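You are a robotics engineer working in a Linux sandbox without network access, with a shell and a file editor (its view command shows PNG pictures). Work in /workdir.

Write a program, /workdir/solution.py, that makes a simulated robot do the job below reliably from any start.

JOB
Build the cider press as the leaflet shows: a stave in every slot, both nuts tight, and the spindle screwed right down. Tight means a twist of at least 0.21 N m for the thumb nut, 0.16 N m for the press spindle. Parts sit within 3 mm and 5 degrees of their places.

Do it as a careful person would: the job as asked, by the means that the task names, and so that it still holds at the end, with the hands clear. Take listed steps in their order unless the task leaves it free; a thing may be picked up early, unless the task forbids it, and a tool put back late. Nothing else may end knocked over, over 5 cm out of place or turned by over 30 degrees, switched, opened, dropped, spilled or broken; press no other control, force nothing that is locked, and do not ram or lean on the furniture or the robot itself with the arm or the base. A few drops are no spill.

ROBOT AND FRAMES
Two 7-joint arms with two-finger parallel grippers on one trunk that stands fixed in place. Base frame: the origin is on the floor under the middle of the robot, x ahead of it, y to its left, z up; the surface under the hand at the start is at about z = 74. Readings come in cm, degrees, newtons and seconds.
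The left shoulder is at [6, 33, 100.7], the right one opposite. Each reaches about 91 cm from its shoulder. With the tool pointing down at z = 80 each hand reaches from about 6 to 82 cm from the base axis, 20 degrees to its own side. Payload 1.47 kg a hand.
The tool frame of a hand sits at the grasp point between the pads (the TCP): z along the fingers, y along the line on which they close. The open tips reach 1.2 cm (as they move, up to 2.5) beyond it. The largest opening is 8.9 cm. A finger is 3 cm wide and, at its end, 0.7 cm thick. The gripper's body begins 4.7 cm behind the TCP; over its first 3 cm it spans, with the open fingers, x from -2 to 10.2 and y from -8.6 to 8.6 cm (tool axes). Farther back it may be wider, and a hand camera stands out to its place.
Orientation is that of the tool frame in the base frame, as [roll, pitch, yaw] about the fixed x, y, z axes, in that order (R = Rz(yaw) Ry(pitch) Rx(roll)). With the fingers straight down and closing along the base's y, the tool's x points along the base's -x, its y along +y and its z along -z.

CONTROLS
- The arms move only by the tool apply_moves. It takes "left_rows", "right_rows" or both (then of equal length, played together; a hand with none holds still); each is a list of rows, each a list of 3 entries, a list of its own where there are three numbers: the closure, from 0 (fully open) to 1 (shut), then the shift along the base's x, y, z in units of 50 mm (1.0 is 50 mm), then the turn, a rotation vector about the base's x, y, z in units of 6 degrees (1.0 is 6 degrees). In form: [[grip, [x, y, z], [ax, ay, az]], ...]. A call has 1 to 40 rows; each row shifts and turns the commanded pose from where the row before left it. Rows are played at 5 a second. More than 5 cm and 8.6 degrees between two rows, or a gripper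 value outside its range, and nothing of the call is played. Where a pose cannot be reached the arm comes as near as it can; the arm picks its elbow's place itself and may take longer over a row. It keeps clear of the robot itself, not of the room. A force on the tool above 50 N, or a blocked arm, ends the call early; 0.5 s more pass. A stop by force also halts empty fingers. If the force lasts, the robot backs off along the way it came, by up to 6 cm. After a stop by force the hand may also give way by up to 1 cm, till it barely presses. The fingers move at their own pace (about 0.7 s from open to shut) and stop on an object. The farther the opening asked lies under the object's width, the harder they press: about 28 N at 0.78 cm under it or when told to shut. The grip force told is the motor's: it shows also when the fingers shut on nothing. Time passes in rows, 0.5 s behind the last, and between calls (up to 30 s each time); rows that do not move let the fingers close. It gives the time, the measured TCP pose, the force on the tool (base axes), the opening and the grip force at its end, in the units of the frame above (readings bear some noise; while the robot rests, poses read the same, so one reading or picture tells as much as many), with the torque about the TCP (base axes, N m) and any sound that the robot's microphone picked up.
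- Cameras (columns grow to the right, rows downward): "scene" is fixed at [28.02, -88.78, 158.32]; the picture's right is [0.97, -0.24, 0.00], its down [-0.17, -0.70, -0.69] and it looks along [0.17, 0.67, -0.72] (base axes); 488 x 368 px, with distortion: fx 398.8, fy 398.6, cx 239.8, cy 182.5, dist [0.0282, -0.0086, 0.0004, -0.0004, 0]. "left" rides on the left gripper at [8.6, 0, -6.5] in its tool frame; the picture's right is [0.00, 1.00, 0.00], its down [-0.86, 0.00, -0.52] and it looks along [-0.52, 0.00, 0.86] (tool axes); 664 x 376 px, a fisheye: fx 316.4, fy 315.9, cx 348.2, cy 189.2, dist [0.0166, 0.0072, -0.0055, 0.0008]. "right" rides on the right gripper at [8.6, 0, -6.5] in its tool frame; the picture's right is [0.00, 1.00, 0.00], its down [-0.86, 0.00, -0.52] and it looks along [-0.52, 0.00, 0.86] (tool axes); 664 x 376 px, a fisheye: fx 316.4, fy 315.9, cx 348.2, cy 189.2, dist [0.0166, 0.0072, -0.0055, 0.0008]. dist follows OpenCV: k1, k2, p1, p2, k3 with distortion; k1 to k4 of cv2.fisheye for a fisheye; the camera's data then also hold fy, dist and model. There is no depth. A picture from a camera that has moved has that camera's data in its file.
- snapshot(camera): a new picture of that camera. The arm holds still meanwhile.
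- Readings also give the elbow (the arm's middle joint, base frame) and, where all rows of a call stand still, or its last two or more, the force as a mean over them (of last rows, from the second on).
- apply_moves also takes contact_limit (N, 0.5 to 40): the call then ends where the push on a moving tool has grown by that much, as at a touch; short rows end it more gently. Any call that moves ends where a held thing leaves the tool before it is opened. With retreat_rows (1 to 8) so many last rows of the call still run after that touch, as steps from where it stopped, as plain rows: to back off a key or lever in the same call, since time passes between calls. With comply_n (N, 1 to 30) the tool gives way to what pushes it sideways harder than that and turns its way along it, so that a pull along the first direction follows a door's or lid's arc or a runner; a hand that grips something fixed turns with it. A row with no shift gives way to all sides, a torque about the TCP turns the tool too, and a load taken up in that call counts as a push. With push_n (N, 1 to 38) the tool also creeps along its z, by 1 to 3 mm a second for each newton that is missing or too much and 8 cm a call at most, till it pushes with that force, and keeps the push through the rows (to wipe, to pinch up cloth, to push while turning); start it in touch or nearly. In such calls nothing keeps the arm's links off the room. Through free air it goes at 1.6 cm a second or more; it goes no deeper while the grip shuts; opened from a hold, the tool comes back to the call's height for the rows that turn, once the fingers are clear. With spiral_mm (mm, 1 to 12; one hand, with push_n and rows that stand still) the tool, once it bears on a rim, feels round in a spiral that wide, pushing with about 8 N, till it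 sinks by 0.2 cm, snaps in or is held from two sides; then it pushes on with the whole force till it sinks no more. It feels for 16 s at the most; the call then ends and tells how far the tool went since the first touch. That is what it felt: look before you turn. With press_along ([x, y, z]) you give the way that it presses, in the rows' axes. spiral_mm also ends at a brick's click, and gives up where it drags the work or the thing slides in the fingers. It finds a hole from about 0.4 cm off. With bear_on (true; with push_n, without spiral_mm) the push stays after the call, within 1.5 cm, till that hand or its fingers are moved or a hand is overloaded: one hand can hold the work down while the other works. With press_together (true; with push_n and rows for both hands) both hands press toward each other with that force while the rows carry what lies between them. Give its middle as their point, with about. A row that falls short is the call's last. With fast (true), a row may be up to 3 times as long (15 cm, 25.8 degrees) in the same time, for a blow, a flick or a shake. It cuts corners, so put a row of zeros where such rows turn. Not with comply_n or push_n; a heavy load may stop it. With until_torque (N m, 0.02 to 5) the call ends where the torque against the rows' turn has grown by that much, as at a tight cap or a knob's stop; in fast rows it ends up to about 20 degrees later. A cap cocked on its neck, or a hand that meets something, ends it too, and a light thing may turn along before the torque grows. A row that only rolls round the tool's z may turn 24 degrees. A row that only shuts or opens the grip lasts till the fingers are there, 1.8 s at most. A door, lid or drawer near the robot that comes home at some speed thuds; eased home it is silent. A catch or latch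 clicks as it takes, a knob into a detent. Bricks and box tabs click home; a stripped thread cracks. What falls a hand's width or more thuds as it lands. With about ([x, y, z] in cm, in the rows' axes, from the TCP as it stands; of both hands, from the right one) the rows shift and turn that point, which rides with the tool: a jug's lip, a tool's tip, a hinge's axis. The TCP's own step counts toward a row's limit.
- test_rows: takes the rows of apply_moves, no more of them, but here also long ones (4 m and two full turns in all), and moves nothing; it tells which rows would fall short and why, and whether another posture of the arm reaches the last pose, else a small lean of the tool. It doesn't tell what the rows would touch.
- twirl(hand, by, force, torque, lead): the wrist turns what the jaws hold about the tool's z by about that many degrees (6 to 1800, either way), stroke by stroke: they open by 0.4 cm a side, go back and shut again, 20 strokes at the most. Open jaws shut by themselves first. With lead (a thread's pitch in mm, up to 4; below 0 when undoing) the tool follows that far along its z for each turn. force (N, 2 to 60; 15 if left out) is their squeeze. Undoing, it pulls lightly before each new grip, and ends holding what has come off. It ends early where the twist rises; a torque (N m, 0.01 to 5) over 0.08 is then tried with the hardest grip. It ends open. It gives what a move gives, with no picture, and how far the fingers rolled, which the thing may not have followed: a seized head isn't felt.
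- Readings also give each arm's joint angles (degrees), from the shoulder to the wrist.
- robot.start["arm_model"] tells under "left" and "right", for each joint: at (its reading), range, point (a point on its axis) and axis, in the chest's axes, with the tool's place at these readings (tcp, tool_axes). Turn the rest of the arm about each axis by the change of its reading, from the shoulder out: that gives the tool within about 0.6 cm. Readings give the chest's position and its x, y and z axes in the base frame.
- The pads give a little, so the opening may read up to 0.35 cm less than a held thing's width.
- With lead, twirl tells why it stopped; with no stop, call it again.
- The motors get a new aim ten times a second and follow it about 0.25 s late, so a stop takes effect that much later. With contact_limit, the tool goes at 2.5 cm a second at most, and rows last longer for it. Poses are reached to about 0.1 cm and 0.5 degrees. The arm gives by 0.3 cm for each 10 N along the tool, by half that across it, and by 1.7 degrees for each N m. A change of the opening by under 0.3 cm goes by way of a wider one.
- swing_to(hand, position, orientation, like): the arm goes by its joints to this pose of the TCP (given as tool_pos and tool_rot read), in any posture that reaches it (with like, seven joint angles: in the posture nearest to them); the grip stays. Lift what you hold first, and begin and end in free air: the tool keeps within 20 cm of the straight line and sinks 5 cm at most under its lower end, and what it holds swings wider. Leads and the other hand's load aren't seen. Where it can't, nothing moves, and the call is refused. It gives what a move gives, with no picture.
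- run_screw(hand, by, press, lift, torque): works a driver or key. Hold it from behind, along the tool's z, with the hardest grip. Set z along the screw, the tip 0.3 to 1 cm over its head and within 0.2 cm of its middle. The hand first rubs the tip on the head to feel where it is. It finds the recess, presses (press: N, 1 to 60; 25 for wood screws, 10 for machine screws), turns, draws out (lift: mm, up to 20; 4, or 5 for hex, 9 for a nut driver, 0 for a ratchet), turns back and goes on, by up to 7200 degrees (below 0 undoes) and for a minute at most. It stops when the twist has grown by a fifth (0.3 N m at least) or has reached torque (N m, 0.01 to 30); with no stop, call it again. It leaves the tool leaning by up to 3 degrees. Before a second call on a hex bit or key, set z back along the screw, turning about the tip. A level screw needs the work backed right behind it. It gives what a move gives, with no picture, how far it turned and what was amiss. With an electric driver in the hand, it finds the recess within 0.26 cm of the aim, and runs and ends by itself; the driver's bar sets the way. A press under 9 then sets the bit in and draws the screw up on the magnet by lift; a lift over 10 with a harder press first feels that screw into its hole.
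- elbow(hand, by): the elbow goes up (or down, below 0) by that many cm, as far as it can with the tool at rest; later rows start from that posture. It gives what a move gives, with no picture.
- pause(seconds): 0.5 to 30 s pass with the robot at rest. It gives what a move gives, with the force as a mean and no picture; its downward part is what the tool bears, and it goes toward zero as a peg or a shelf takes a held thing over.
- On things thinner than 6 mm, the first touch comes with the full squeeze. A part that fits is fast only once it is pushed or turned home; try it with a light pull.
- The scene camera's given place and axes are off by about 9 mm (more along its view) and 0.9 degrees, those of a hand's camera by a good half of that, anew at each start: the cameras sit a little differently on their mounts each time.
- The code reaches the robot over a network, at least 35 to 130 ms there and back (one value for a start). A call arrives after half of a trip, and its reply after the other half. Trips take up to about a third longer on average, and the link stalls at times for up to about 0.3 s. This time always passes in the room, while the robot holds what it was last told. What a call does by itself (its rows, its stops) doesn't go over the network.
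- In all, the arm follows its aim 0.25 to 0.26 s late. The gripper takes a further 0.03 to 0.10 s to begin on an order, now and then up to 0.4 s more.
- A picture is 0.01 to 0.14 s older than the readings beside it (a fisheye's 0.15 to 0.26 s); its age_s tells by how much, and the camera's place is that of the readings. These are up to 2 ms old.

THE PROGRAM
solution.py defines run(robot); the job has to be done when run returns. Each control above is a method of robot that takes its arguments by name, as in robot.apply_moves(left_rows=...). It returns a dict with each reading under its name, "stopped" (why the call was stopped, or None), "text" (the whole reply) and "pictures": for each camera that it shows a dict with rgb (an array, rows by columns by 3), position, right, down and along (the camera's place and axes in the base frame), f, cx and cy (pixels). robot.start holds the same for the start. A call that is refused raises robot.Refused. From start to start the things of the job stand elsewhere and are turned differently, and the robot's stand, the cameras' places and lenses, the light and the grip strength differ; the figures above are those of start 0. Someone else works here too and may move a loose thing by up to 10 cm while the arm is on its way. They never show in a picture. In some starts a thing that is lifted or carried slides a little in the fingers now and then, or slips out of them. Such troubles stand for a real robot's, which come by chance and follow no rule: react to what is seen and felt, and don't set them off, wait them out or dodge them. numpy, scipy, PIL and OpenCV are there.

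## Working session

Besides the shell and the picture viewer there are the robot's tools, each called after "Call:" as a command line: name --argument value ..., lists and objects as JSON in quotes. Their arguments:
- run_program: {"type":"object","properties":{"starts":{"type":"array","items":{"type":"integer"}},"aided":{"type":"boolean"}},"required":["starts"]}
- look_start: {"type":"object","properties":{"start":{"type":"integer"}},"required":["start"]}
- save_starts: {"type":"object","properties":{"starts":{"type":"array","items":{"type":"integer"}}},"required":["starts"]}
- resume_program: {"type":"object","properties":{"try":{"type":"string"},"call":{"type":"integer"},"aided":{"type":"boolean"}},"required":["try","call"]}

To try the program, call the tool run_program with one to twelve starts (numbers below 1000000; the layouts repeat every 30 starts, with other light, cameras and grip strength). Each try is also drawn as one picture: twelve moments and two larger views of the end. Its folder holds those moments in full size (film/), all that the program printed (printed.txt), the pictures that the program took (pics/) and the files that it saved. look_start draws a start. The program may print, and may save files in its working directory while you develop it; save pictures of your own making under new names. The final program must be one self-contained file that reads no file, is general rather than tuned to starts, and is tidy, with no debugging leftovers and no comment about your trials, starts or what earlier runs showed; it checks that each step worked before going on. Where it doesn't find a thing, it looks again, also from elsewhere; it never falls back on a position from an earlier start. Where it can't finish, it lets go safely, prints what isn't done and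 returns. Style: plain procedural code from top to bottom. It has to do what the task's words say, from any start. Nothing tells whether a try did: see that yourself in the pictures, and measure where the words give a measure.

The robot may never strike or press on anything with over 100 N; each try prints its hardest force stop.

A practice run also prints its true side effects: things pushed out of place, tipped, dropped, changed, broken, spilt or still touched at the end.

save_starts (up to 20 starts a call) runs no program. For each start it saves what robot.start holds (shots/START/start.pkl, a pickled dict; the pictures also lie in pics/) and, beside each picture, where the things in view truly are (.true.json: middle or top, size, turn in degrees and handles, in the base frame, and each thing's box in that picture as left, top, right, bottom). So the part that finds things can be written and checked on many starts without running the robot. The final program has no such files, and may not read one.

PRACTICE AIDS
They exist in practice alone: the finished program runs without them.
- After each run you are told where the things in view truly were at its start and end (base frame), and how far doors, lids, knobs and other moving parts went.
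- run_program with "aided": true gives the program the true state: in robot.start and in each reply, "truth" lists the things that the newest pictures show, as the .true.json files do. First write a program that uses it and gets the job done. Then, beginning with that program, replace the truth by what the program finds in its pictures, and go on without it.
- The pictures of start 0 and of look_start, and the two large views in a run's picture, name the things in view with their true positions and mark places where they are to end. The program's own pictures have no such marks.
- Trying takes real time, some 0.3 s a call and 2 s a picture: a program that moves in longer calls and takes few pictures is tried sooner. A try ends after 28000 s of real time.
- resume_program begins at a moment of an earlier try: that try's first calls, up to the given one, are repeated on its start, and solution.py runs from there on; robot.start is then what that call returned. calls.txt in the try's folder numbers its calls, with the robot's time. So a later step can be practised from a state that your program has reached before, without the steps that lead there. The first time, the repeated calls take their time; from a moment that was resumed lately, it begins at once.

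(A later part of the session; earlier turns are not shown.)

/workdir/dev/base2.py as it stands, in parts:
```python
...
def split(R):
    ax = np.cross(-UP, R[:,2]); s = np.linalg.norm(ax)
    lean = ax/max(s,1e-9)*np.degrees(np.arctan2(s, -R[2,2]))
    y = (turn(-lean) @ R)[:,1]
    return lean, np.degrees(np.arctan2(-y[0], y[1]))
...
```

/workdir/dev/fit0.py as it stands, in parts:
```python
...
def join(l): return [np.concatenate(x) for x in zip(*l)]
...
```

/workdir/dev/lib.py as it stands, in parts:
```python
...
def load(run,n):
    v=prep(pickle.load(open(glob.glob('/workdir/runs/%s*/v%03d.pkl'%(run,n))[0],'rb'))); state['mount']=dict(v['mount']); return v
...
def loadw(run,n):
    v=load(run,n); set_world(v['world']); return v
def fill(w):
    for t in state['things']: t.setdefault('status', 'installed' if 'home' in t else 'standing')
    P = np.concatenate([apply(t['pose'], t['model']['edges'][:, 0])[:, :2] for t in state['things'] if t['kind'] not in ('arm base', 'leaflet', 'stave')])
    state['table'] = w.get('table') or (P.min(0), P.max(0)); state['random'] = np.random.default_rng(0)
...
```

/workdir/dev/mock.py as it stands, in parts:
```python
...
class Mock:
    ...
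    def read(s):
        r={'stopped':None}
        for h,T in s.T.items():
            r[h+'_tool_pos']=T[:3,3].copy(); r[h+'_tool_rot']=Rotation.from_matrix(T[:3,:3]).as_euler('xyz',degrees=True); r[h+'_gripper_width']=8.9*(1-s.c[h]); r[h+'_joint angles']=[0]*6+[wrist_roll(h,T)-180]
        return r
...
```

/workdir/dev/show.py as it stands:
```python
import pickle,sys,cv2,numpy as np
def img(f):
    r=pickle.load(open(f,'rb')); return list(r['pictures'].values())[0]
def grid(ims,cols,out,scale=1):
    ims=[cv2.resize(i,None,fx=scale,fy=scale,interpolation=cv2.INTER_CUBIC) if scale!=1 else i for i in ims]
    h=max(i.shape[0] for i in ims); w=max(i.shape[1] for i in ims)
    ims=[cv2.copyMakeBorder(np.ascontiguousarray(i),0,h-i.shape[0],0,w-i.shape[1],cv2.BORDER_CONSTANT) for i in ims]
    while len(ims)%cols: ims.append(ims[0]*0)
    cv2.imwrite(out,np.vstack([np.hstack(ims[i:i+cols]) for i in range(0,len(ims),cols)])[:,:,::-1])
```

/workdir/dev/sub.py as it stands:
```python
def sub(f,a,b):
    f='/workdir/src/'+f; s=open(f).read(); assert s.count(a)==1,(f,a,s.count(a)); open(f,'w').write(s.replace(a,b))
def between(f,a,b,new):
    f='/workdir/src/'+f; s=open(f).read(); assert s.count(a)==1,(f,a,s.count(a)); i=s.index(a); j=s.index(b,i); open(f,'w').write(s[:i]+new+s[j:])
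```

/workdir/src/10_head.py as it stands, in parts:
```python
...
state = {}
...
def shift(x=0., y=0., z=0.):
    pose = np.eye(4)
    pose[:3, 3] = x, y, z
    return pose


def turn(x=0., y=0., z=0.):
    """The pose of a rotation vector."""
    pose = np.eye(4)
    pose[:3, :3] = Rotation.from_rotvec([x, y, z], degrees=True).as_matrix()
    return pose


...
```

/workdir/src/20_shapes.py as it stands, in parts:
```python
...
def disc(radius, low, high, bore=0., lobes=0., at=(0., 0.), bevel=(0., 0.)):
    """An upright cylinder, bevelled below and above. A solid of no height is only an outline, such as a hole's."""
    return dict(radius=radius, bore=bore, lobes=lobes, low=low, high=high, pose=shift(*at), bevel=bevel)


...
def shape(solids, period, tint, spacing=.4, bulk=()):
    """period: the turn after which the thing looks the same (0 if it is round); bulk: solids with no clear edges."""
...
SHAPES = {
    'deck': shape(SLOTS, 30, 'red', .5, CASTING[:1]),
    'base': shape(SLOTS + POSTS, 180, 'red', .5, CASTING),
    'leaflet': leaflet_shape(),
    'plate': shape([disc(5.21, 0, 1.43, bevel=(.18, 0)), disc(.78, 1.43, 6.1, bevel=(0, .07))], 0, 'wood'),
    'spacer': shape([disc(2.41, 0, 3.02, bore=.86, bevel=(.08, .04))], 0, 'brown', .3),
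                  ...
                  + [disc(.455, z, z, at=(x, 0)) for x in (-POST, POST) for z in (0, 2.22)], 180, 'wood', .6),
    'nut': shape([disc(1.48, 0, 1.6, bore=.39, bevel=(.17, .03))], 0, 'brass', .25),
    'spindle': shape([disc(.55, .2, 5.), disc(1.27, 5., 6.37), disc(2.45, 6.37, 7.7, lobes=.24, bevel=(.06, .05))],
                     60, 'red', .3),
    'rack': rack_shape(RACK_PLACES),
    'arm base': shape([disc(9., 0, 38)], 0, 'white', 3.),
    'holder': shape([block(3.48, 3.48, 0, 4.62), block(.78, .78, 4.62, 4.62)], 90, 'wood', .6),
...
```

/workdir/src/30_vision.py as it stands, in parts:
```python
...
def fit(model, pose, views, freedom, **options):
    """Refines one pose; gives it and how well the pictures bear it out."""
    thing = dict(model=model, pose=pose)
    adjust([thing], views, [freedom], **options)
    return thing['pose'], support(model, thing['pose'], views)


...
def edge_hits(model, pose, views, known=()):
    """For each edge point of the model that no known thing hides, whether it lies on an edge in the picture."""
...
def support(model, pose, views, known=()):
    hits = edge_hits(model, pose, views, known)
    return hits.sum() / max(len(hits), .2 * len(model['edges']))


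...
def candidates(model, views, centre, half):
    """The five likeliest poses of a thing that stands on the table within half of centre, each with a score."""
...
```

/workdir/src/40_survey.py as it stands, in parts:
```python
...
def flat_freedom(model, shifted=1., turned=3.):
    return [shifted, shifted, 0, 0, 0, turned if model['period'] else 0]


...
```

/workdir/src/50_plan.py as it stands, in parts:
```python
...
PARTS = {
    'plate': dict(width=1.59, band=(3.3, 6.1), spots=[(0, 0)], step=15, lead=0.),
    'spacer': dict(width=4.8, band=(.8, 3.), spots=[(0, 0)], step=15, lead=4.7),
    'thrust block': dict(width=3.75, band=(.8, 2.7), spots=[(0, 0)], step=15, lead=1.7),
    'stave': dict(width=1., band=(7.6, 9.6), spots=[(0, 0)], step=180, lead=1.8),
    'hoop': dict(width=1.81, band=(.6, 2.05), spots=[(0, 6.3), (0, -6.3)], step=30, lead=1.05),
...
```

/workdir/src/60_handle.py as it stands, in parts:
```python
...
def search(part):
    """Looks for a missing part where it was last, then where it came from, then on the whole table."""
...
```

```bash
cd /workdir && cat > dev/ch1.py <<'E'
exec(open('/workdir/dev/sub.py').read())
sub('20_shapes.py',"""    'nut': shape([disc(1.48, 0, 1.6, bore=.39, bevel=(.17, .03))], 0, 'brass', .25),
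""","""    'nut': shape([disc(.82, 0, .5, bore=.39), disc(1.45, .5, 1.6, bore=.39, bevel=(.05, .04))], 0, 'brass', .25),
""")
E
python3 dev/ch1.py; cat > dev/nut3.py <<'E'
exec(open('/workdir/dev/lib.py').read())
import re
OLD=shape([disc(1.48, 0, 1.6, bore=.39, bevel=(.17, .03))], 0, 'brass', .25)
NEW=SHAPES['nut']
def dev_note(*a): pass
for run in ['028_start153','028_start154','028_start156','028_start158','028_start162','028_start166']:
    L=open('/workdir/runs/%s/log.txt'%run).read().splitlines()
    pic=None
    out=[]
    for l in L:
        m=re.search(r'picture (\d+)',l)
        if m: pic=int(m.group(1))
        for key in 'sight nut','check nut','screw nut':
            if key in l:
                v=loadw(run,pic)
                nums=[float(x) for x in re.findall(r'-?\d+\.\d*',l.split(key)[1])]
                if key=='sight nut': p=shift(*nums[1:4]); fr=flat_freedom(OLD); 
                elif key=='screw nut': p=shift(*nums[2:5]); fr=[.03,.03,.2,0,0,0]
                else:
                    t=min([t for t in state['things'] if t['kind']=='nut'],key=lambda t:np.linalg.norm(t['pose'][:3,3]-v['tool'][:3,3])); p=shift(*t['pose'][:2,3],92.); fr=flat_freedom(OLD,.3,2)
                a,b=[fit(M,p,[v],fr,axes=shift(*p[:3,3]),reaches=(3,2,1.5)) for M in (OLD,NEW)]
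                out.append('%s %.2f>%.2f %s'%(key[:2],a[1],b[1],(b[0]-a[0])[:3,3]))
    print(run,' | '.join(out))
    V=[load(run,n) for n in range(1,9)]; loadw(run,19)
    nuts=[t for t in state['things'] if t['kind']=='nut']
    for M in OLD,NEW: print('   overview',[ (round(s,2),p[:2,3]) for s,p in candidates(M,V,(58,-5),(42,68))[:3]],[round(support(M,t['pose'],V),2) for t in nuts])
E
python3 dev/nut3.py
```

```text
028_start153 si 0.56>0.78 [ 0.08 -0.01  0.  ] | si 0.66>0.81 [0.13 0.01 0.  ] | ch 0.76>0.79 [-0.04  0.01  0.  ] | sc 0.78>0.79 [-0.   -0.01  0.06] | sc 0.93>0.80 [-0.02  0.01  0.04] | sc 0.90>0.80 [-0.02  0.01  0.03] | sc 0.83>0.83 [ 0.03 -0.01  0.  ] | sc 0.93>0.77 [-0.01 -0.    0.02] | sc 0.91>0.83 [ 0.03 -0.01  0.  ] | sc 0.91>0.77 [-0.02  0.01  0.02] | sc 0.93>0.79 [-0.01 -0.02  0.04] | si 0.67>0.77 [0.07 0.01 0.  ] | si 0.82>0.85 [-0.    0.02  0.  ] | ch 0.78>0.79 [ 0.01 -0.01  0.  ] | sc 0.75>0.82 [0.   0.02 0.05] | sc 0.83>0.77 [ 0.01 -0.   -0.07] | sc 0.81>0.65 [ 0.02  0.01 -0.01] | sc 0.76>0.68 [ 0.01  0.   -0.04] | sc 0.71>0.70 [ 0.    0.02 -0.05] | sc 0.68>0.77 [ 0.01  0.   -0.06] | sc 0.69>0.82 [ 0.01  0.   -0.06] | sc 0.76>0.70 [ 0.01 -0.02 -0.04]
   overview [(0.81, array([69.6, 24.6])), (0.7, array([52.6, 37.8])), (0.24, array([ 63., -23.]))] [0.85, 0.83]
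   overview [(0.66, array([69.6, 24.6])), (0.63, array([52.6, 37.8])), (0.2, array([ 63., -23.]))] [0.85, 0.83]
028_start154 si 0.58>0.71 [ 0.03 -0.05  0.  ] | si 0.87>0.71 [0.02 0.03 0.  ] | ch 0.65>0.78 [ 0.08 -0.02  0.  ] | sc 0.69>0.69 [-0.   -0.03  0.04] | sc 0.90>0.85 [-0.02 -0.01  0.04] | sc 0.83>0.71 [ 0.   -0.01 -0.04] | sc 0.88>0.80 [-0.03 -0.    0.03] | sc 0.80>0.82 [ 0.02 -0.01  0.01] | sc 0.90>0.79 [-0.03 -0.01  0.03] | sc 0.86>0.74 [ 0.02  0.   -0.03] | sc 0.93>0.88 [-0.01 -0.02  0.03] | si 0.69>0.68 [-0.03  0.02  0.  ] | si 0.76>0.80 [ 0.01 -0.02  0.  ] | ch 0.82>0.75 [ 0.   -0.01  0.  ] | sc 0.56>0.85 [-0.01  0.02 -0.05] | sc 0.82>0.75 [0.   0.02 0.04] | sc 0.84>0.78 [-0.    0.02  0.05] | sc 0.75>0.81 [ 0.01 -0.   -0.03] | sc 0.75>0.74 [0.01 0.01 0.02] | sc 0.84>0.75 [-0.    0.03  0.05] | sc 0.88>0.74 [0.01 0.01 0.04] | sc 0.68>0.85 [ 0.01  0.01 -0.08]
   overview [(0.81, array([73. , 38.2])), (0.81, array([74.8, 44.8])), (0.29, array([50.6, 34.8]))] [0.86, 0.87]
   overview [(0.7, array([73. , 38.2])), (0.69, array([74.8, 44.8])), (0.23, array([50.6, 35. ]))] [0.85, 0.83]
028_start156 si 0.73>0.79 [ 0.09 -0.01  0.  ] | si 0.79>0.67 [ 0. -0.  0.] | ch 0.69>0.75 [-0.03 -0.01  0.  ] | sc 0.69>0.74 [-0.01 -0.02  0.05] | sc 0.91>0.76 [-0.02 -0.01  0.03] | sc 0.85>0.74 [-0.02 -0.01  0.04] | sc 0.68>0.73 [-0.02 -0.03  0.05] | sc 0.68>0.73 [ 0.   -0.03  0.02] | sc 0.71>0.79 [ 0.01 -0.02  0.  ] | sc 0.72>0.79 [-0.   -0.03 -0.  ] | sc 0.83>0.82 [ 0.01 -0.03  0.02] | si 0.65>0.73 [-0.04  0.01  0.  ] | si 0.73>0.81 [ 0.03 -0.01  0.  ] | ch 0.71>0.75 [0.   0.01 0.  ] | sc 0.95>0.85 [0.02 0.01 0.01] | sc 0.77>0.86 [ 0.01 -0.   -0.03] | sc 0.80>0.86 [ 0.02 -0.   -0.  ] | sc 0.79>0.82 [ 0.01 -0.   -0.03] | sc 0.77>0.76 [ 0.02 -0.   -0.02] | sc 0.77>0.82 [ 0.01  0.   -0.01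] | sc 0.84>0.80 [ 0.02 -0.01  0.01] | sc 0.72>0.73 [-0.01  0.02  0.03]
   overview [(0.75, array([60.8, 58.4])), (0.52, array([44.2, 44.2])), (0.31, array([68. , 39.2]))] [0.83, 0.82]
   overview [(0.6, array([60.8, 58.4])), (0.49, array([44.2, 44.2])), (0.25, array([68. , 38.6]))] [0.8, 0.83]
028_start158 si 0.85>0.76 [0.09 0.   0.  ] | si 0.87>0.74 [-0.   -0.01  0.  ] | ch 0.78>0.79 [-0.03  0.    0.  ] | sc 0.80>0.82 [ 0.01  0.02 -0.  ] | sc 0.77>0.91 [ 0.02  0.01 -0.01] | sc 0.72>0.85 [ 0.02  0.01 -0.  ] | sc 0.75>0.80 [0.02 0.01 0.01] | sc 0.70>0.80 [ 0.03  0.   -0.  ] | sc 0.77>0.89 [ 0.03  0.01 -0.01] | sc 0.77>0.82 [ 0.02  0.01 -0.01] | sc 0.68>0.77 [ 0.02  0.01 -0.  ] | si 0.78>0.83 [-0.03  0.    0.  ] | si 0.87>0.56 [ 0.06 -0.03  0.  ] | ch 0.84>0.79 [-0.01  0.04  0.  ] | sc 0.73>0.74 [0.   0.03 0.04] | sc 0.77>0.92 [ 0.02 -0.   -0.05] | sc 0.77>0.82 [ 0.02 -0.   -0.06] | sc 0.64>0.92 [ 0.02 -0.02  0.03] | sc 0.69>0.74 [ 0.01 -0.   -0.04] | sc 0.67>0.77 [ 0.02 -0.   -0.04] | sc 0.74>0.79 [ 0.01 -0.01 -0.06] | sc 0.69>0.76 [0.01 0.01 0.03]
   overview [(0.83, array([62.8, 33.4])), (0.8, array([62.6, 43.8])), (0.3, array([83.2, 34.6]))] [0.84, 0.82]
   overview [(0.71, array([62.8, 33.4])), (0.66, array([62.6, 43.8])), (0.24, array([83.2, 34. ]))] [0.83, 0.81]
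028_start162 si 0.73>0.88 [0.03 0.01 0.  ] | si 0.85>0.77 [0.07 0.01 0.  ] | ch 0.65>0.84 [-0.01  0.    0.  ] | sc 0.67>0.84 [-0.   -0.    0.01] | sc 0.85>0.76 [0.   0.01 0.03] | sc 0.85>0.68 [-0.01 -0.    0.04] | sc 0.93>0.73 [-0.01  0.01  0.04] | sc 0.85>0.70 [-0.01 -0.01  0.04] | sc 0.92>0.73 [-0.01  0.01  0.03] | sc 0.88>0.70 [-0.01 -0.01  0.03] | sc 0.77>0.77 [-0.01 -0.01  0.02] | si 0.93>0.88 [0.04 0.01 0.  ] | si 0.87>0.86 [ 0.02 -0.    0.  ] | ch 0.82>0.81 [0.04 0.   0.  ] | sc 0.56>0.84 [ 0.01 -0.   -0.03] | sc 0.83>0.73 [ 0.01  0.   -0.06] | sc 0.81>0.73 [ 0.01 -0.   -0.04] | sc 0.80>0.71 [ 0.01  0.   -0.04] | sc 0.80>0.68 [ 0.01 -0.   -0.05] | sc 0.73>0.67 [ 0.01 -0.   -0.07] | sc 0.73>0.70 [-0.01  0.04  0.02] | sc 0.78>0.73 [ 0.01  0.01 -0.06]
   overview [(0.72, array([61. , 42.8])), (0.23, array([35.8, 36.2])), (0.22, array([46.2, 28.2]))] [0.81, 0.81]
   overview [(0.6, array([61. , 42.8])), (0.28, array([35.8, 36. ])), (0.2, array([46.2, 28.2]))] [0.76, 0.82]
028_start166 si 0.71>0.91 [ 0.05 -0.01  0.  ] | si 0.85>0.78 [0.02 0.01 0.  ] | ch 0.62>0.80 [0.02 0.01 0.  ] | sc 0.71>0.83 [ 0.01 -0.    0.02] | sc 0.85>0.78 [ 0.02  0.01 -0.01] | sc 0.85>0.73 [ 0.02  0.01 -0.01] | sc 0.89>0.70 [ 0.02  0.01 -0.02] | sc 0.82>0.72 [ 0.02  0.   -0.02] | sc 0.77>0.73 [ 0.02  0.01 -0.02] | sc 0.82>0.72 [ 0.02  0.   -0.01] | sc 0.76>0.84 [ 0.02 -0.    0.03] | si 0.62>0.88 [0.03 0.   0.  ] | si 0.85>0.82 [0.03 0.01 0.  ] | ch 0.69>0.85 [-0.06 -0.02  0.  ] | sc 0.69>0.81 [0.01 0.   0.  ] | sc 0.76>0.85 [-0.    0.    0.04] | sc 0.85>0.82 [-0.    0.01  0.04] | sc 0.77>0.68 [-0.01 -0.01  0.01] | sc 0.84>0.80 [-0.    0.01  0.04] | sc 0.74>0.63 [-0.01 -0.   -0.03] | sc 0.93>0.80 [-0.01  0.    0.03] | sc 0.62>0.73 [-0.04 -0.02  0.02]
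   overview [(0.8, array([59., 39.])), (0.74, array([66. , 50.4])), (0.36, array([41., 42.]))] [0.85, 0.81]
   overview [(0.66, array([59., 39.])), (0.6, array([66. , 50.4])), (0.28, array([40.8, 42.2]))] [0.82, 0.78]
```

```bash
cd /workdir && grep -n "locate" runs/02[58]*/log.txt | grep -v "start165" | cut -c1-140
```

```text
runs/025_start123/log.txt:252:[306 632s] locate stave [0.25 0.19 0.19 0.19 0.2  0.25 0.19 0.19 0.19 0.2  0.38] [ 36.16 -37.97  82.31] tilt 0
runs/025_start123/log.txt:260:[322 664s] locate stave [0.21 0.21 0.23 0.17 0.17 0.2  0.19 0.24 0.17 0.17 0.39] [ 36.17 -38.    82.47] tilt 0
runs/025_start123/log.txt:271:[351 720s] locate stave [0.44] [ 35.93 -38.57  81.54] tilt 2.3
runs/025_start123/log.txt:282:[379 774s] locate stave [0.51] [ 36.1  -38.17  82.06] tilt 1.1
runs/025_start123/log.txt:290:[395 813s] locate stave [0.17 0.18 0.24 0.17 0.19 0.17 0.17 0.2  0.17 0.19 0.45] [ 36.15 -37.97  81.84] tilt 0
runs/025_start124/log.txt:394:[460 923s] locate beam [0.93 0.93 0.93 0.93 0.93 0.92 0.93 0.93 0.93 0.93 0.02] [61.34 23.29 75.06] tilt 1.6
runs/025_start124/log.txt:560:[616 1348s] locate nut [0.93 0.92 0.92 0.92 0.92 0.58 0.58 0.6  0.56 0.57 0.09] [65.78  6.46 74.77] tilt 5.3
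runs/025_start124/log.txt:624:[678 1462s] locate nut [0.84 0.85 0.84 0.85 0.85 0.66 0.65 0.65 0.66 0.65 0.19] [62.17 17.31 74.76] tilt 4.7
runs/025_start124/log.txt:658:[720 1541s] locate nut [0.89 0.89 0.89 0.89 0.88 0.62 0.63 0.64 0.61 0.61 0.89] [61.83 18.09 74.76] tilt 4.2
runs/025_start125/log.txt:578:[660 1537s] locate spindle [0.89 0.87 0.9  0.89 0.82 0.42 0.4  0.43 0.4  0.4  0.9 ] [ 61.14 -28.36  80.96] til
runs/025_start127/log.txt:452:[580 1391s] locate spindle [0.54 0.42 0.59] [48.55  5.03 95.18] tilt 1.8
runs/025_start148/log.txt:95:[92 187s] locate plate [0.84 0.83 0.84 0.84 0.84 0.48 0.49 0.5  0.49 0.49 0.15] [72.47  3.58 74.62] tilt 0.5
runs/028_start153/log.txt:556:[585 1430s] locate spindle 0.9 [ 47.92 -44.69  81.02] tilt 2.8
runs/028_start158/log.txt:171:[141 290s] locate thrust block 0.94 [ 57.82 -31.95  75.26] tilt 0.7
runs/028_start158/log.txt:385:[381 780s] locate stave 0.85 [55.6  -0.29 78.75] tilt 0.2
runs/028_start159/log.txt:447:[460 880s] locate nut 0.93 [74.21 35.64 74.72] tilt 1.2
runs/028_start162/log.txt:218:[210 406s] locate stave 0.77 [53.68 -6.99 81.79] tilt 0.4
runs/028_start164/log.txt:178:[159 359s] locate spacer 0.85 [59.23  0.28 81.7 ] tilt 1.6
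runs/028_start164/log.txt:204:[195 442s] locate spacer 0.82 [58.58  0.45 81.65] tilt 1.5
runs/028_start164/log.txt:230:[232 536s] locate spacer 0.82 [58.34  0.37 81.67] tilt 0.7
runs/028_start164/log.txt:386:[411 896s] locate stave 0.68 [ 45.81 -19.65  79.71] tilt 0.9
runs/028_start164/log.txt:554:[587 1202s] locate stave 0.71 [ 65.04 -27.99  78.74] tilt 0.4
runs/028_start166/log.txt:235:[221 449s] locate stave 0.79 [ 46.82 -22.77  75.25] tilt 89.9
runs/028_start166/log.txt:248:[237 483s] locate stave 0.83 [ 46.84 -22.69  75.18] tilt 90.4
runs/028_start166/log.txt:271:[272 559s] locate stave 0.88 [ 57.94 -20.02  75.22] tilt 89.8
runs/028_start166/log.txt:297:[313 644s] locate stave 0.82 [ 47.94 -19.94  78.79] tilt 0.2
runs/028_start166/log.txt:585:[644 1456s] locate nut 0.88 [66.02 30.62 74.8 ] tilt 3.7
runs/028_start166/log.txt:598:[660 1488s] locate nut 0.89 [66.04 30.66 74.79] tilt 3.9
runs/028_start170/log.txt:174:[159 297s] locate thrust block 0.94 [ 88.16 -45.93  75.29] tilt 0.5
runs/028_start170/log.txt:201:[196 372s] locate thrust block 0.9 [ 88.16 -45.89  75.25] tilt 0.6
runs/028_start172/log.txt:264:[255 513s] locate stave 0.85 [68.61  8.08 74.46] tilt 87.8
runs/028_start172/log.txt:284:[281 583s] locate stave 0.77 [68.58  8.01 74.43] tilt 90.8
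runs/028_start172/log.txt:457:[475 967s] locate stave 0.7 [ 45.84 -27.71  81.21] tilt 179.7
runs/028_start172/log.txt:525:[559 1133s] locate hoop 0.85 [63.62 -5.27 86.52] tilt 0.3
```

```bash
cd /workdir && cat > dev/ch2.py <<'E'
exec(open('/workdir/dev/sub.py').read())
sub('20_shapes.py',"""    'nut': shape([disc(.82, 0, .5, bore=.39), disc(1.45, .5, 1.6, bore=.39, bevel=(.05, .04))], 0, 'brass', .25),
""","""    'nut': shape([disc(.39, 0, 0), disc(.82, 0, .5), disc(1.45, .5, 1.6, bore=.39, bevel=(.05, .04))], 0, 'brass', .25),
""")
E
python3 dev/ch2.py; cat > dev/rev1.py <<'E'
exec(open('/workdir/dev/lib.py').read())
import re
def dev_note(*a): pass
for run in sys.argv[1:]:
    L=open('/workdir/runs/%s/log.txt'%run).read().splitlines()
    pics=[]
    for l in L:
        m=re.search(r'picture (\d+)',l)
        if m: pics.append(int(m.group(1)))
        if ' locate ' in l:
            V=[load(run,n) for n in pics[-5:]]; V=[v for v in V if v['width']<.5]
            if len(V)<2: continue
            loadw(run,pics[-1])
            c=np.mean([v['tool'][:3,3] for v in V],0)
            print(run,pics[-1],l[:90],len(V))
            known=[t for t in state['things'] if t['kind'] not in('arm base','leaflet') and t['status']!='missing']
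            row=[]
            for t in known:
                if t['kind'] in PARTS:
                    h=edge_hits(t['model'],t['pose'],V,[o for o in known if o is not t])
                    d=np.hypot(*(t['pose'][:2,3]-c[:2]))
                    if len(h)>0 and d<25: row.append('%s%s d%.0f n%.1f %.2f'%(t['kind'][:3],'*'*(t['status']=='installed'),d,len(h)/len(t['model']['edges']),h.mean()))
            print('    ',' | '.join(row))
            b=state['base']['pose']; row=[]
            for k in range(12):
                p=b @ turn(z=30 * k) @ shift(6, 0, 3) @ turn(z=90)
                if not any(np.linalg.norm((t['pose']-p)[:3,3])<1 for t in known) and np.hypot(*(p[:2,3]-c[:2]))<25:
                    h=edge_hits(SHAPES['stave'],p,V,known); row.append('n%.1f %.2f'%(len(h)/len(SHAPES['stave']['edges']),h.mean() if len(h) else 0))
            print('     empty slots',row)
E
python3 dev/rev1.py 028_start172 028_start162 028_start164 028_start158 028_start170 028_start166
```

```text
028_start172 46 [255 513s] locate stave 0.85 [68.61  8.08 74.46] tilt 87.8 5
     pla* d7 n1.9 0.61 | spa* d8 n1.8 0.33 | thr* d7 n2.9 0.41 | sta* d10 n1.8 0.74 | sta* d13 n1.9 0.53 | sta d16 n1.8 0.69 | sta* d7 n2.5 0.73 | sta* d12 n2.1 0.66 | sta d9 n2.5 0.71 | sta d6 n2.3 0.60
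     empty slots ['n1.8 0.18', 'n1.6 0.15', 'n2.0 0.29', 'n2.5 0.23', 'n2.2 0.17', 'n2.2 0.16', 'n2.0 0.17', 'n1.9 0.21']
028_start172 51 [281 583s] locate stave 0.77 [68.58  8.01 74.43] tilt 90.8 5
     pla* d14 n1.2 0.65 | spa* d14 n1.4 0.53 | thr* d14 n2.3 0.38 | sta* d14 n1.3 0.80 | sta* d19 n1.5 0.62 | sta d15 n2.0 0.70 | sta* d11 n1.8 0.79 | sta* d17 n1.3 0.70 | sta d8 n1.8 0.70 | sta d8 n2.8 0.54
     empty slots ['n2.2 0.19', 'n1.7 0.24', 'n1.9 0.15', 'n1.6 0.17', 'n1.3 0.16', 'n1.0 0.21', 'n1.0 0.19', 'n1.1 0.15']
028_start172 78 [475 967s] locate stave 0.7 [ 45.84 -27.71  81.21] tilt 179.7 5
     sta* d20 n1.0 0.84 | sta* d21 n1.7 0.67 | sta* d19 n1.3 0.84 | sta* d24 n1.2 0.70
     empty slots ['n1.0 0.31', 'n0.9 0.25']
028_start172 90 [559 1133s] locate hoop 0.85 [63.62 -5.27 86.52] tilt 0.3 5
     pla* d2 n1.6 0.88 | spa* d3 n1.7 0.46 | thr* d2 n2.9 0.40 | sta* d5 n2.0 0.34 | sta* d8 n1.5 0.41 | sta* d8 n1.5 0.44 | sta* d3 n2.0 0.35 | sta* d6 n2.2 0.32 | sta* d8 n1.7 0.40 | sta* d7 n2.0 0.41 | sta* d8 n1.7 0.41 | sta* d8 n2.1 0.43 | sta* d4 n2.3 0.35 | sta* d5 n1.9 0.40 | sta* d4 n2.4 0.34
     empty slots []
028_start162 41 [210 406s] locate stave 0.77 [53.68 -6.99 81.79] tilt 0.4 5
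     hoo d22 n1.7 0.76 | pla* d6 n1.9 0.44 | spa* d6 n1.9 0.57 | thr* d6 n2.9 0.51 | sta* d3 n2.4 0.40 | sta* d6 n1.9 0.62 | sta d25 n1.3 0.50
     empty slots ['n2.6 0.72', 'n2.5 0.21', 'n2.2 0.13', 'n2.1 0.12', 'n2.2 0.10', 'n2.1 0.14', 'n2.3 0.13', 'n2.4 0.13', 'n2.2 0.11', 'n1.6 0.15']
028_start164 33 [159 359s] locate spacer 0.85 [59.23  0.28 81.7 ] tilt 1.6 5
     hoo d23 n1.6 0.81 | pla* d0 n3.1 0.09 | sta d18 n2.3 0.71 | sta d21 n1.9 0.64 | sta d21 n1.8 0.50 | sta d24 n1.8 0.53 | sta d24 n2.4 0.67 | sta d20 n2.2 0.68 | sta d24 n1.8 0.64
     empty slots ['n2.4 0.12', 'n2.5 0.12', 'n2.5 0.13', 'n2.2 0.26', 'n2.5 0.15', 'n2.3 0.02', 'n2.8 0.03', 'n2.3 0.03', 'n2.6 0.12', 'n2.3 0.21', 'n2.4 0.15', 'n2.2 0.14']
028_start164 39 [195 442s] locate spacer 0.82 [58.58  0.45 81.65] tilt 1.5 5
     hoo d22 n1.6 0.78 | pla* d0 n3.1 0.09 | sta d17 n2.3 0.71 | sta d21 n1.9 0.63 | sta d25 n1.9 0.61 | sta d21 n1.8 0.51 | sta d24 n1.8 0.56 | sta d24 n2.4 0.62 | sta d20 n2.2 0.74 | sta d24 n1.9 0.68
     empty slots ['n2.4 0.12', 'n2.5 0.18', 'n2.5 0.11', 'n2.2 0.28', 'n2.6 0.12', 'n2.3 0.03', 'n2.7 0.03', 'n2.3 0.02', 'n2.6 0.11', 'n2.3 0.22', 'n2.4 0.13', 'n2.2 0.14']
028_start164 46 [232 536s] locate spacer 0.82 [58.34  0.37 81.67] tilt 0.7 5
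     hoo d23 n1.6 0.75 | pla* d0 n3.1 0.08 | sta d18 n2.3 0.73 | sta d21 n1.9 0.63 | sta d21 n1.8 0.57 | sta d24 n1.7 0.55 | sta d24 n2.4 0.64 | sta d20 n2.2 0.66 | sta d24 n1.9 0.67
     empty slots ['n2.4 0.10', 'n2.5 0.14', 'n2.5 0.16', 'n2.2 0.29', 'n2.5 0.13', 'n2.3 0.03', 'n2.7 0.03', 'n2.3 0.04', 'n2.6 0.12', 'n2.3 0.21', 'n2.4 0.15', 'n2.2 0.14']
028_start164 72 [411 896s] locate stave 0.68 [ 45.81 -19.65  79.71] tilt 0.9 5
     pla* d23 n0.8 0.16 | spa* d23 n1.1 0.45 | thr* d23 n1.5 0.34 | sta d4 n2.8 0.58 | sta d8 n2.4 0.56 | sta* d24 n1.0 0.63 | sta* d21 n1.2 0.71 | sta d10 n2.0 0.64
     empty slots ['n1.3 0.15', 'n1.4 0.08', 'n1.3 0.07', 'n1.2 0.14', 'n1.6 0.19']
028_start164 97 [587 1202s] locate stave 0.71 [ 65.04 -27.99  78.74] tilt 0.4 5
     spi d12 n2.1 0.70 | sta* d23 n1.2 0.55 | sta d17 n2.0 0.47 | sta* d25 n1.7 0.82 | sta* d23 n1.5 0.56 | sta d12 n2.5 0.52
     empty slots ['n1.1 0.21']
028_start158 31 [141 290s] locate thrust block 0.94 [ 57.82 -31.95  75.26] tilt 0.7 5
     pla* d20 n1.7 0.55 | spa* d20 n2.3 0.60 | sta d15 n2.1 0.68 | sta d14 n2.1 0.74 | sta d14 n2.4 0.64 | sta d10 n2.1 0.77 | sta d8 n2.5 0.68 | sta d8 n2.4 0.68
     empty slots ['n1.5 0.14', 'n1.2 0.28', 'n1.5 0.22', 'n1.7 0.19', 'n1.8 0.18', 'n1.9 0.18', 'n2.0 0.24', 'n1.7 0.21', 'n1.6 0.22', 'n1.8 0.23']
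028_start158 66 [381 780s] locate stave 0.85 [55.6  -0.29 78.75] tilt 0.2 5
     hoo d18 n2.0 0.93 | pla* d9 n1.4 0.78 | spa* d9 n1.8 0.69 | thr* d9 n2.8 0.46 | sta* d15 n1.9 0.64 | sta* d12 n1.9 0.51 | sta* d14 n1.2 0.61 | sta* d15 n1.7 0.49 | sta* d14 n1.5 0.69 | sta* d12 n1.4 0.84 | sta* d9 n2.0 0.74 | sta* d3 n2.5 0.65 | sta* d6 n2.4 0.63
     empty slots ['n2.2 0.26', 'n2.2 0.22', 'n1.9 0.27']
028_start170 35 [159 297s] locate thrust block 0.94 [ 88.16 -45.93  75.29] tilt 0.5 5
     bea d6 n2.4 0.91 | hoo d24 n1.9 0.90 | nut d19 n2.1 0.85 | sta d8 n2.3 0.80 | sta d7 n3.0 0.77 | sta d9 n3.0 0.78 | sta d3 n1.8 0.79 | sta d2 n2.4 0.80 | sta d5 n2.6 0.78
     empty slots ['n2.3 0.30', 'n2.6 0.24', 'n2.5 0.25', 'n2.6 0.23', 'n2.8 0.18']
028_start170 44 [196 372s] locate thrust block 0.9 [ 88.16 -45.89  75.25] tilt 0.6 5
     bea d6 n2.4 0.86 | pla* d24 n2.4 0.62 | spa* d24 n2.7 0.78 | sta d12 n2.9 0.77 | sta d13 n2.9 0.75 | sta d15 n2.9 0.73 | sta d6 n3.1 0.84 | sta d8 n3.1 0.82 | sta d11 n2.9 0.83
     empty slots ['n1.2 0.27', 'n1.6 0.33', 'n2.4 0.25', 'n2.7 0.27', 'n2.8 0.19', 'n2.8 0.23']
028_start166 43 [221 449s] locate stave 0.79 [ 46.82 -22.77  75.25] tilt 89.9 5
     pla* d9 n1.4 0.53 | spa* d9 n2.1 0.65 | thr* d9 n2.8 0.47 | sta* d9 n1.9 0.65 | sta* d6 n2.4 0.52 | sta* d11 n1.2 0.57 | sta d24 n1.8 0.69 | sta d22 n2.4 0.65
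     empty slots ['n1.2 0.29', 'n2.0 0.20', 'n1.9 0.22', 'n1.3 0.13', 'n1.5 0.19', 'n1.7 0.15', 'n2.0 0.24', 'n2.2 0.20', 'n2.6 0.21']
028_start166 48 [237 483s] locate stave 0.83 [ 46.84 -22.69  75.18] tilt 90.4 5
     pla* d23 n1.0 0.45 | spi d18 n1.6 0.70 | spa* d23 n1.2 0.60 | thr* d23 n1.1 0.34 | sta* d24 n0.5 0.76 | sta* d21 n1.3 0.66 | sta d13 n2.3 0.58 | sta d14 n2.4 0.62 | sta d15 n1.7 0.74 | sta d8 n2.2 0.62 | sta d10 n2.1 0.71
     empty slots ['n1.1 0.31', 'n0.9 0.24', 'n1.3 0.27', 'n1.7 0.21', 'n1.6 0.24']
028_start166 54 [272 559s] locate stave 0.88 [ 57.94 -20.02  75.22] tilt 89.8 5
     pla* d22 n0.6 0.60 | spa* d22 n0.7 0.66 | thr* d22 n1.3 0.42 | sta* d20 n1.0 0.54 | sta* d18 n1.5 0.55 | sta* d23 n0.6 0.80 | sta d25 n1.3 0.81 | sta d20 n1.8 0.65 | sta d21 n1.8 0.71
     empty slots ['n1.1 0.15', 'n1.2 0.26', 'n1.4 0.13', 'n1.3 0.27']
028_start166 60 [313 644s] locate stave 0.82 [ 47.94 -19.94  78.79] tilt 0.2 5
     pla* d20 n1.1 0.42 | spi d21 n1.6 0.76 | spa* d20 n1.7 0.63 | thr* d20 n2.3 0.31 | sta* d21 n1.0 0.63 | sta* d18 n1.8 0.63 | sta* d23 n0.8 0.55 | sta d15 n2.4 0.57 | sta d16 n1.9 0.72 | sta d17 n2.0 0.69 | sta d10 n2.4 0.60 | sta d13 n2.0 0.75
     empty slots ['n1.6 0.23', 'n1.6 0.27', 'n2.0 0.17', 'n1.9 0.24', 'n1.8 0.21', 'n1.5 0.31']
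028_start166 109 [644 1456s] locate nut 0.88 [66.02 30.62 74.8 ] tilt 3.7 5
     nut* d19 n0.3 0.66 | sta* d22 n0.4 0.57 | sta* d20 n0.5 0.42 | sta* d20 n0.9 0.45 | sta* d21 n0.6 0.68 | sta* d24 n0.3 0.60
     empty slots []
028_start166 114 [660 1488s] locate nut 0.89 [66.04 30.66 74.79] tilt 3.9 5
     
     empty slots []
```

```bash
cd /workdir && sed -n 498,560p runs/028_start172/log.txt | grep -v -E "candidate|joints|hunt|evidence" | cut -c1-170; sed -n 150,180p runs/028_start170/log.txt | grep -v -E "candidate|hunt|evidence" | cut -c1-170;  sed -n 118,150p runs/028_start170/log.txt | grep -v -E "candidate|hunt|evidence" | cut -c1-170
```

```text
[528 1082s] sight hoop 0.06 [52.88 37.44 74.    0.    0.   -0.5 ]
[531 1087s] picture 84
[531 1087s] sight hoop 0.01 [52.88 37.44 74.    0.    0.   -0.5 ]
[531 1087s] grip error [ 0.12  0.08 -0.05  0.   -0.2  -0.1 ]
[532 1089s] gripped 1.81 27.9 [-1.0, -0.6, 1.5]
[538 1103s]    ease 0 [-0.02 -0.05 -0.04] [-0.1   0.17 -0.14]
[539 1106s] stopped 
[539 1106s] slide -0.04 [0.3, 0.6, -1.8] [-0.06, 0.1, 0.04]
[542 1110s] picture 85
[542 1110s] check hoop 0.82 [-0.28  0.06  0.    0.    0.    0.  ]
[547 1118s] picture 86
[550 1122s] picture 87
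[553 1126s] picture 88
[556 1130s] picture 89
[559 1133s] picture 90
[559 1133s] locate hoop 0.85 [63.62 -5.27 86.52] tilt 0.3
[559 1133s] PLAN hoop left 1.0 1.81 1.6 lead 1.05 leans [0, 0] [ 63.51  -5.02  85.55   0.     0.   120.04]
[564 1158s] grip error [ 0.05  0.04  0.02  0.   -0.03 -0.07]
[565 1159s] gripped 1.74 28.1 [0.0, -1.3, -0.2]
[572 1169s]    ease 0 [ 0.03 -0.03 -0.1 ] [-0.07  0.19 -0.21]
[573 1173s] stopped 
[573 1173s] slide 0.06 [-1.0, -0.6, 0.2] [-0.11, 0.07, -0.02]
[576 1176s] picture 91
[576 1176s] check hoop 0.78 [-0.14  0.08  0.    0.    0.    0.  ]
[576 1176s] PLAN beam left 2.3 3.6 1.6 lead 3.6 leans [10, 10] [63.51 -5.02 89.    0.    0.   90.04]
[580 1186s] picture 92
[580 1186s] sight beam 0.05 [ 72.36  45.03  74.     0.     0.   -82.06]
[583 1191s] picture 93
[583 1191s] sight beam 0.02 [ 72.37  45.02  74.     0.     0.   -82.11]
[583 1191s] grip error [ 0.12  0.13  0.12 -0.1  -0.1   0.21]
[584 1193s] gripped 3.61 28.0 [-0.1, -0.2, 2.4]
[590 1208s]    ease 0 [-0.    0.   -0.09] [-0.1   0.   -0.05]
[591 1214s] stopped 
[591 1214s] slide 0.72 [1.1, -0.4, 0.1] [0.06, 0.0, -0.01]
[594 1217s] picture 94
[594 1217s] check beam 0.92 [ 0.03  0.01  0.    0.    0.   -0.3 ]
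[594 1217s] PLAN nut left 0.8 2.9 1.6 lead 0.6 leans [0, 0] [ 63.5    5.38  92.     0.     0.   150.04]
[598 1226s] picture 95
[598 1226s] sight nut 0.09 [65.23 42.08 74.    0.    0.   -0.5 ]
[125 250s] picture 26
[128 254s] joints right [-11.7, 41.8, 3.6, 79.8, -4.7, 28.4, 2.9]
[129 254s] picture 27
[133 261s] joints right [-20.3, -37.6, 2.5, 134.0, 16.8, 59.5, -33.4]
[134 261s] picture 28
[136 265s] joints right [-16.9, 5.8, 10.4, 95.3, 8.5, 52.2, -20.4]
[137 265s] picture 29
[139 269s] joints right [4.1, 10.4, 21.4, 90.1, -13.2, 53.5, 19.6]
[140 269s] picture 30
[142 273s] joints right [6.9, -28.8, 23.4, 126.8, 1.9, 53.5, 19.5]
[143 273s] picture 31
[143 273s] park right [6.9, -28.8, 23.4, 126.8, 1.9, 53.5, 19.5]
[145 279s] joints right [-15.3, 15.0, -12.5, 73.3, 3.3, 92.1, -2.5]
[146 280s]    parked [-24.3, 14.8, -1.2, 73.1, 0.4, 92.1, -0.6]
[149 285s] joints left [-17.3, -37.9, 0.3, 134.7, 15.0, 58.6, -32.0]
[150 285s] picture 32
[152 289s] joints left [-13.8, 5.5, 6.9, 95.5, 9.4, 52.2, -21.0]
[153 289s] picture 33
[155 293s] joints left [6.8, 10.6, 18.3, 89.7, -12.2, 53.6, 19.0]
[156 293s] picture 34
[158 297s] joints left [9.3, -28.3, 21.5, 126.5, 0.7, 53.8, 20.6]
[159 297s] picture 35
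[159 297s] locate thrust block 0.94 [ 88.16 -45.93  75.29] tilt 0.5
[159 297s] park left [9.3, -28.3, 21.5, 126.5, 0.7, 53.8, 20.6]
[161 320s] joints left [-13.5, 15.2, -14.7, 73.1, 3.7, 92.0, -2.8]
[162 321s]    parked [-22.1, 14.6, -3.7, 73.5, 0.8, 91.7, -0.9]
[165 327s] joints right [-11.0, 40.7, 2.8, 79.4, -3.5, 30.0, 2.4]
[166 327s] picture 36
[170 335s] joints right [-11.1, -50.9, 4.5, 141.6, 12.8, 62.9, -20.6]
[87 184s]    ease 0 [-0.05  0.02  0.04] [ 0.05 -0.09 -0.21]
[88 186s] stopped 
[88 186s] slide 0.05 [0.5, 0.5, 0.0] [-0.08, -0.02, 0.0]
[91 190s] picture 21
[91 190s] check plate 0.9 [-0.05  0.02  0.    0.    0.   -0.  ]
[91 190s] PLAN spacer right 1.1 4.8 1.6 lead 4.7 leans [0, 0] [  63.55   -5.01   80.23   -0.     -0.   -149.99]
[95 198s] joints right [-6.1, -2.9, 14.2, 143.1, 1.6, 39.8, -22.7]
[96 198s] picture 22
[96 198s] sight spacer 0.06 [ 44.83 -27.39  74.     0.     0.    -0.5 ]
[99 203s] picture 23
[99 203s] sight spacer 0.01 [ 44.84 -27.39  74.     0.     0.    -0.5 ]
[99 203s] grip error [-0.05  0.03  0.02 -0.1   0.1  -0.  ]
[100 205s] gripped 4.77 28.1 [-0.4, 0.4, 0.4]
[103 212s] joints right [14.3, 38.1, 16.7, 76.6, -11.1, 67.0, 2.0]
[108 217s]    ease 0 [-0.    0.08 -0.02] [ 0.14 -0.04 -0.01]
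[109 226s] stopped 
[109 226s] slide -0.03 [1.1, 0.4, -0.8] [-0.05, 0.01, -0.02]
[112 229s] picture 24
[112 229s] check spacer 0.77 [-0.08  0.01  0.    0.    0.    0.  ]
[112 229s] PLAN thrust block right 4.5 3.75 1.6 lead 1.7 leans [36, 36] [  63.55   -5.01   83.25   -0.     -0.   -179.99]
[116 238s] joints right [-16.2, 60.8, 11.0, 59.9, -4.0, 24.2, -10.2]
[117 238s] picture 25
[117 238s] sight thrust block 0.09 [ 88.15 -45.97  74.     0.     0.    -0.5 ]
[119 243s] stopped 
[119 243s] MISHAP the fingers touched something on their way down to the thrust block
[124 250s] joints right [-12.3, 40.9, 4.3, 79.2, -4.3, 30.0, 2.1]
[125 250s] picture 26
```

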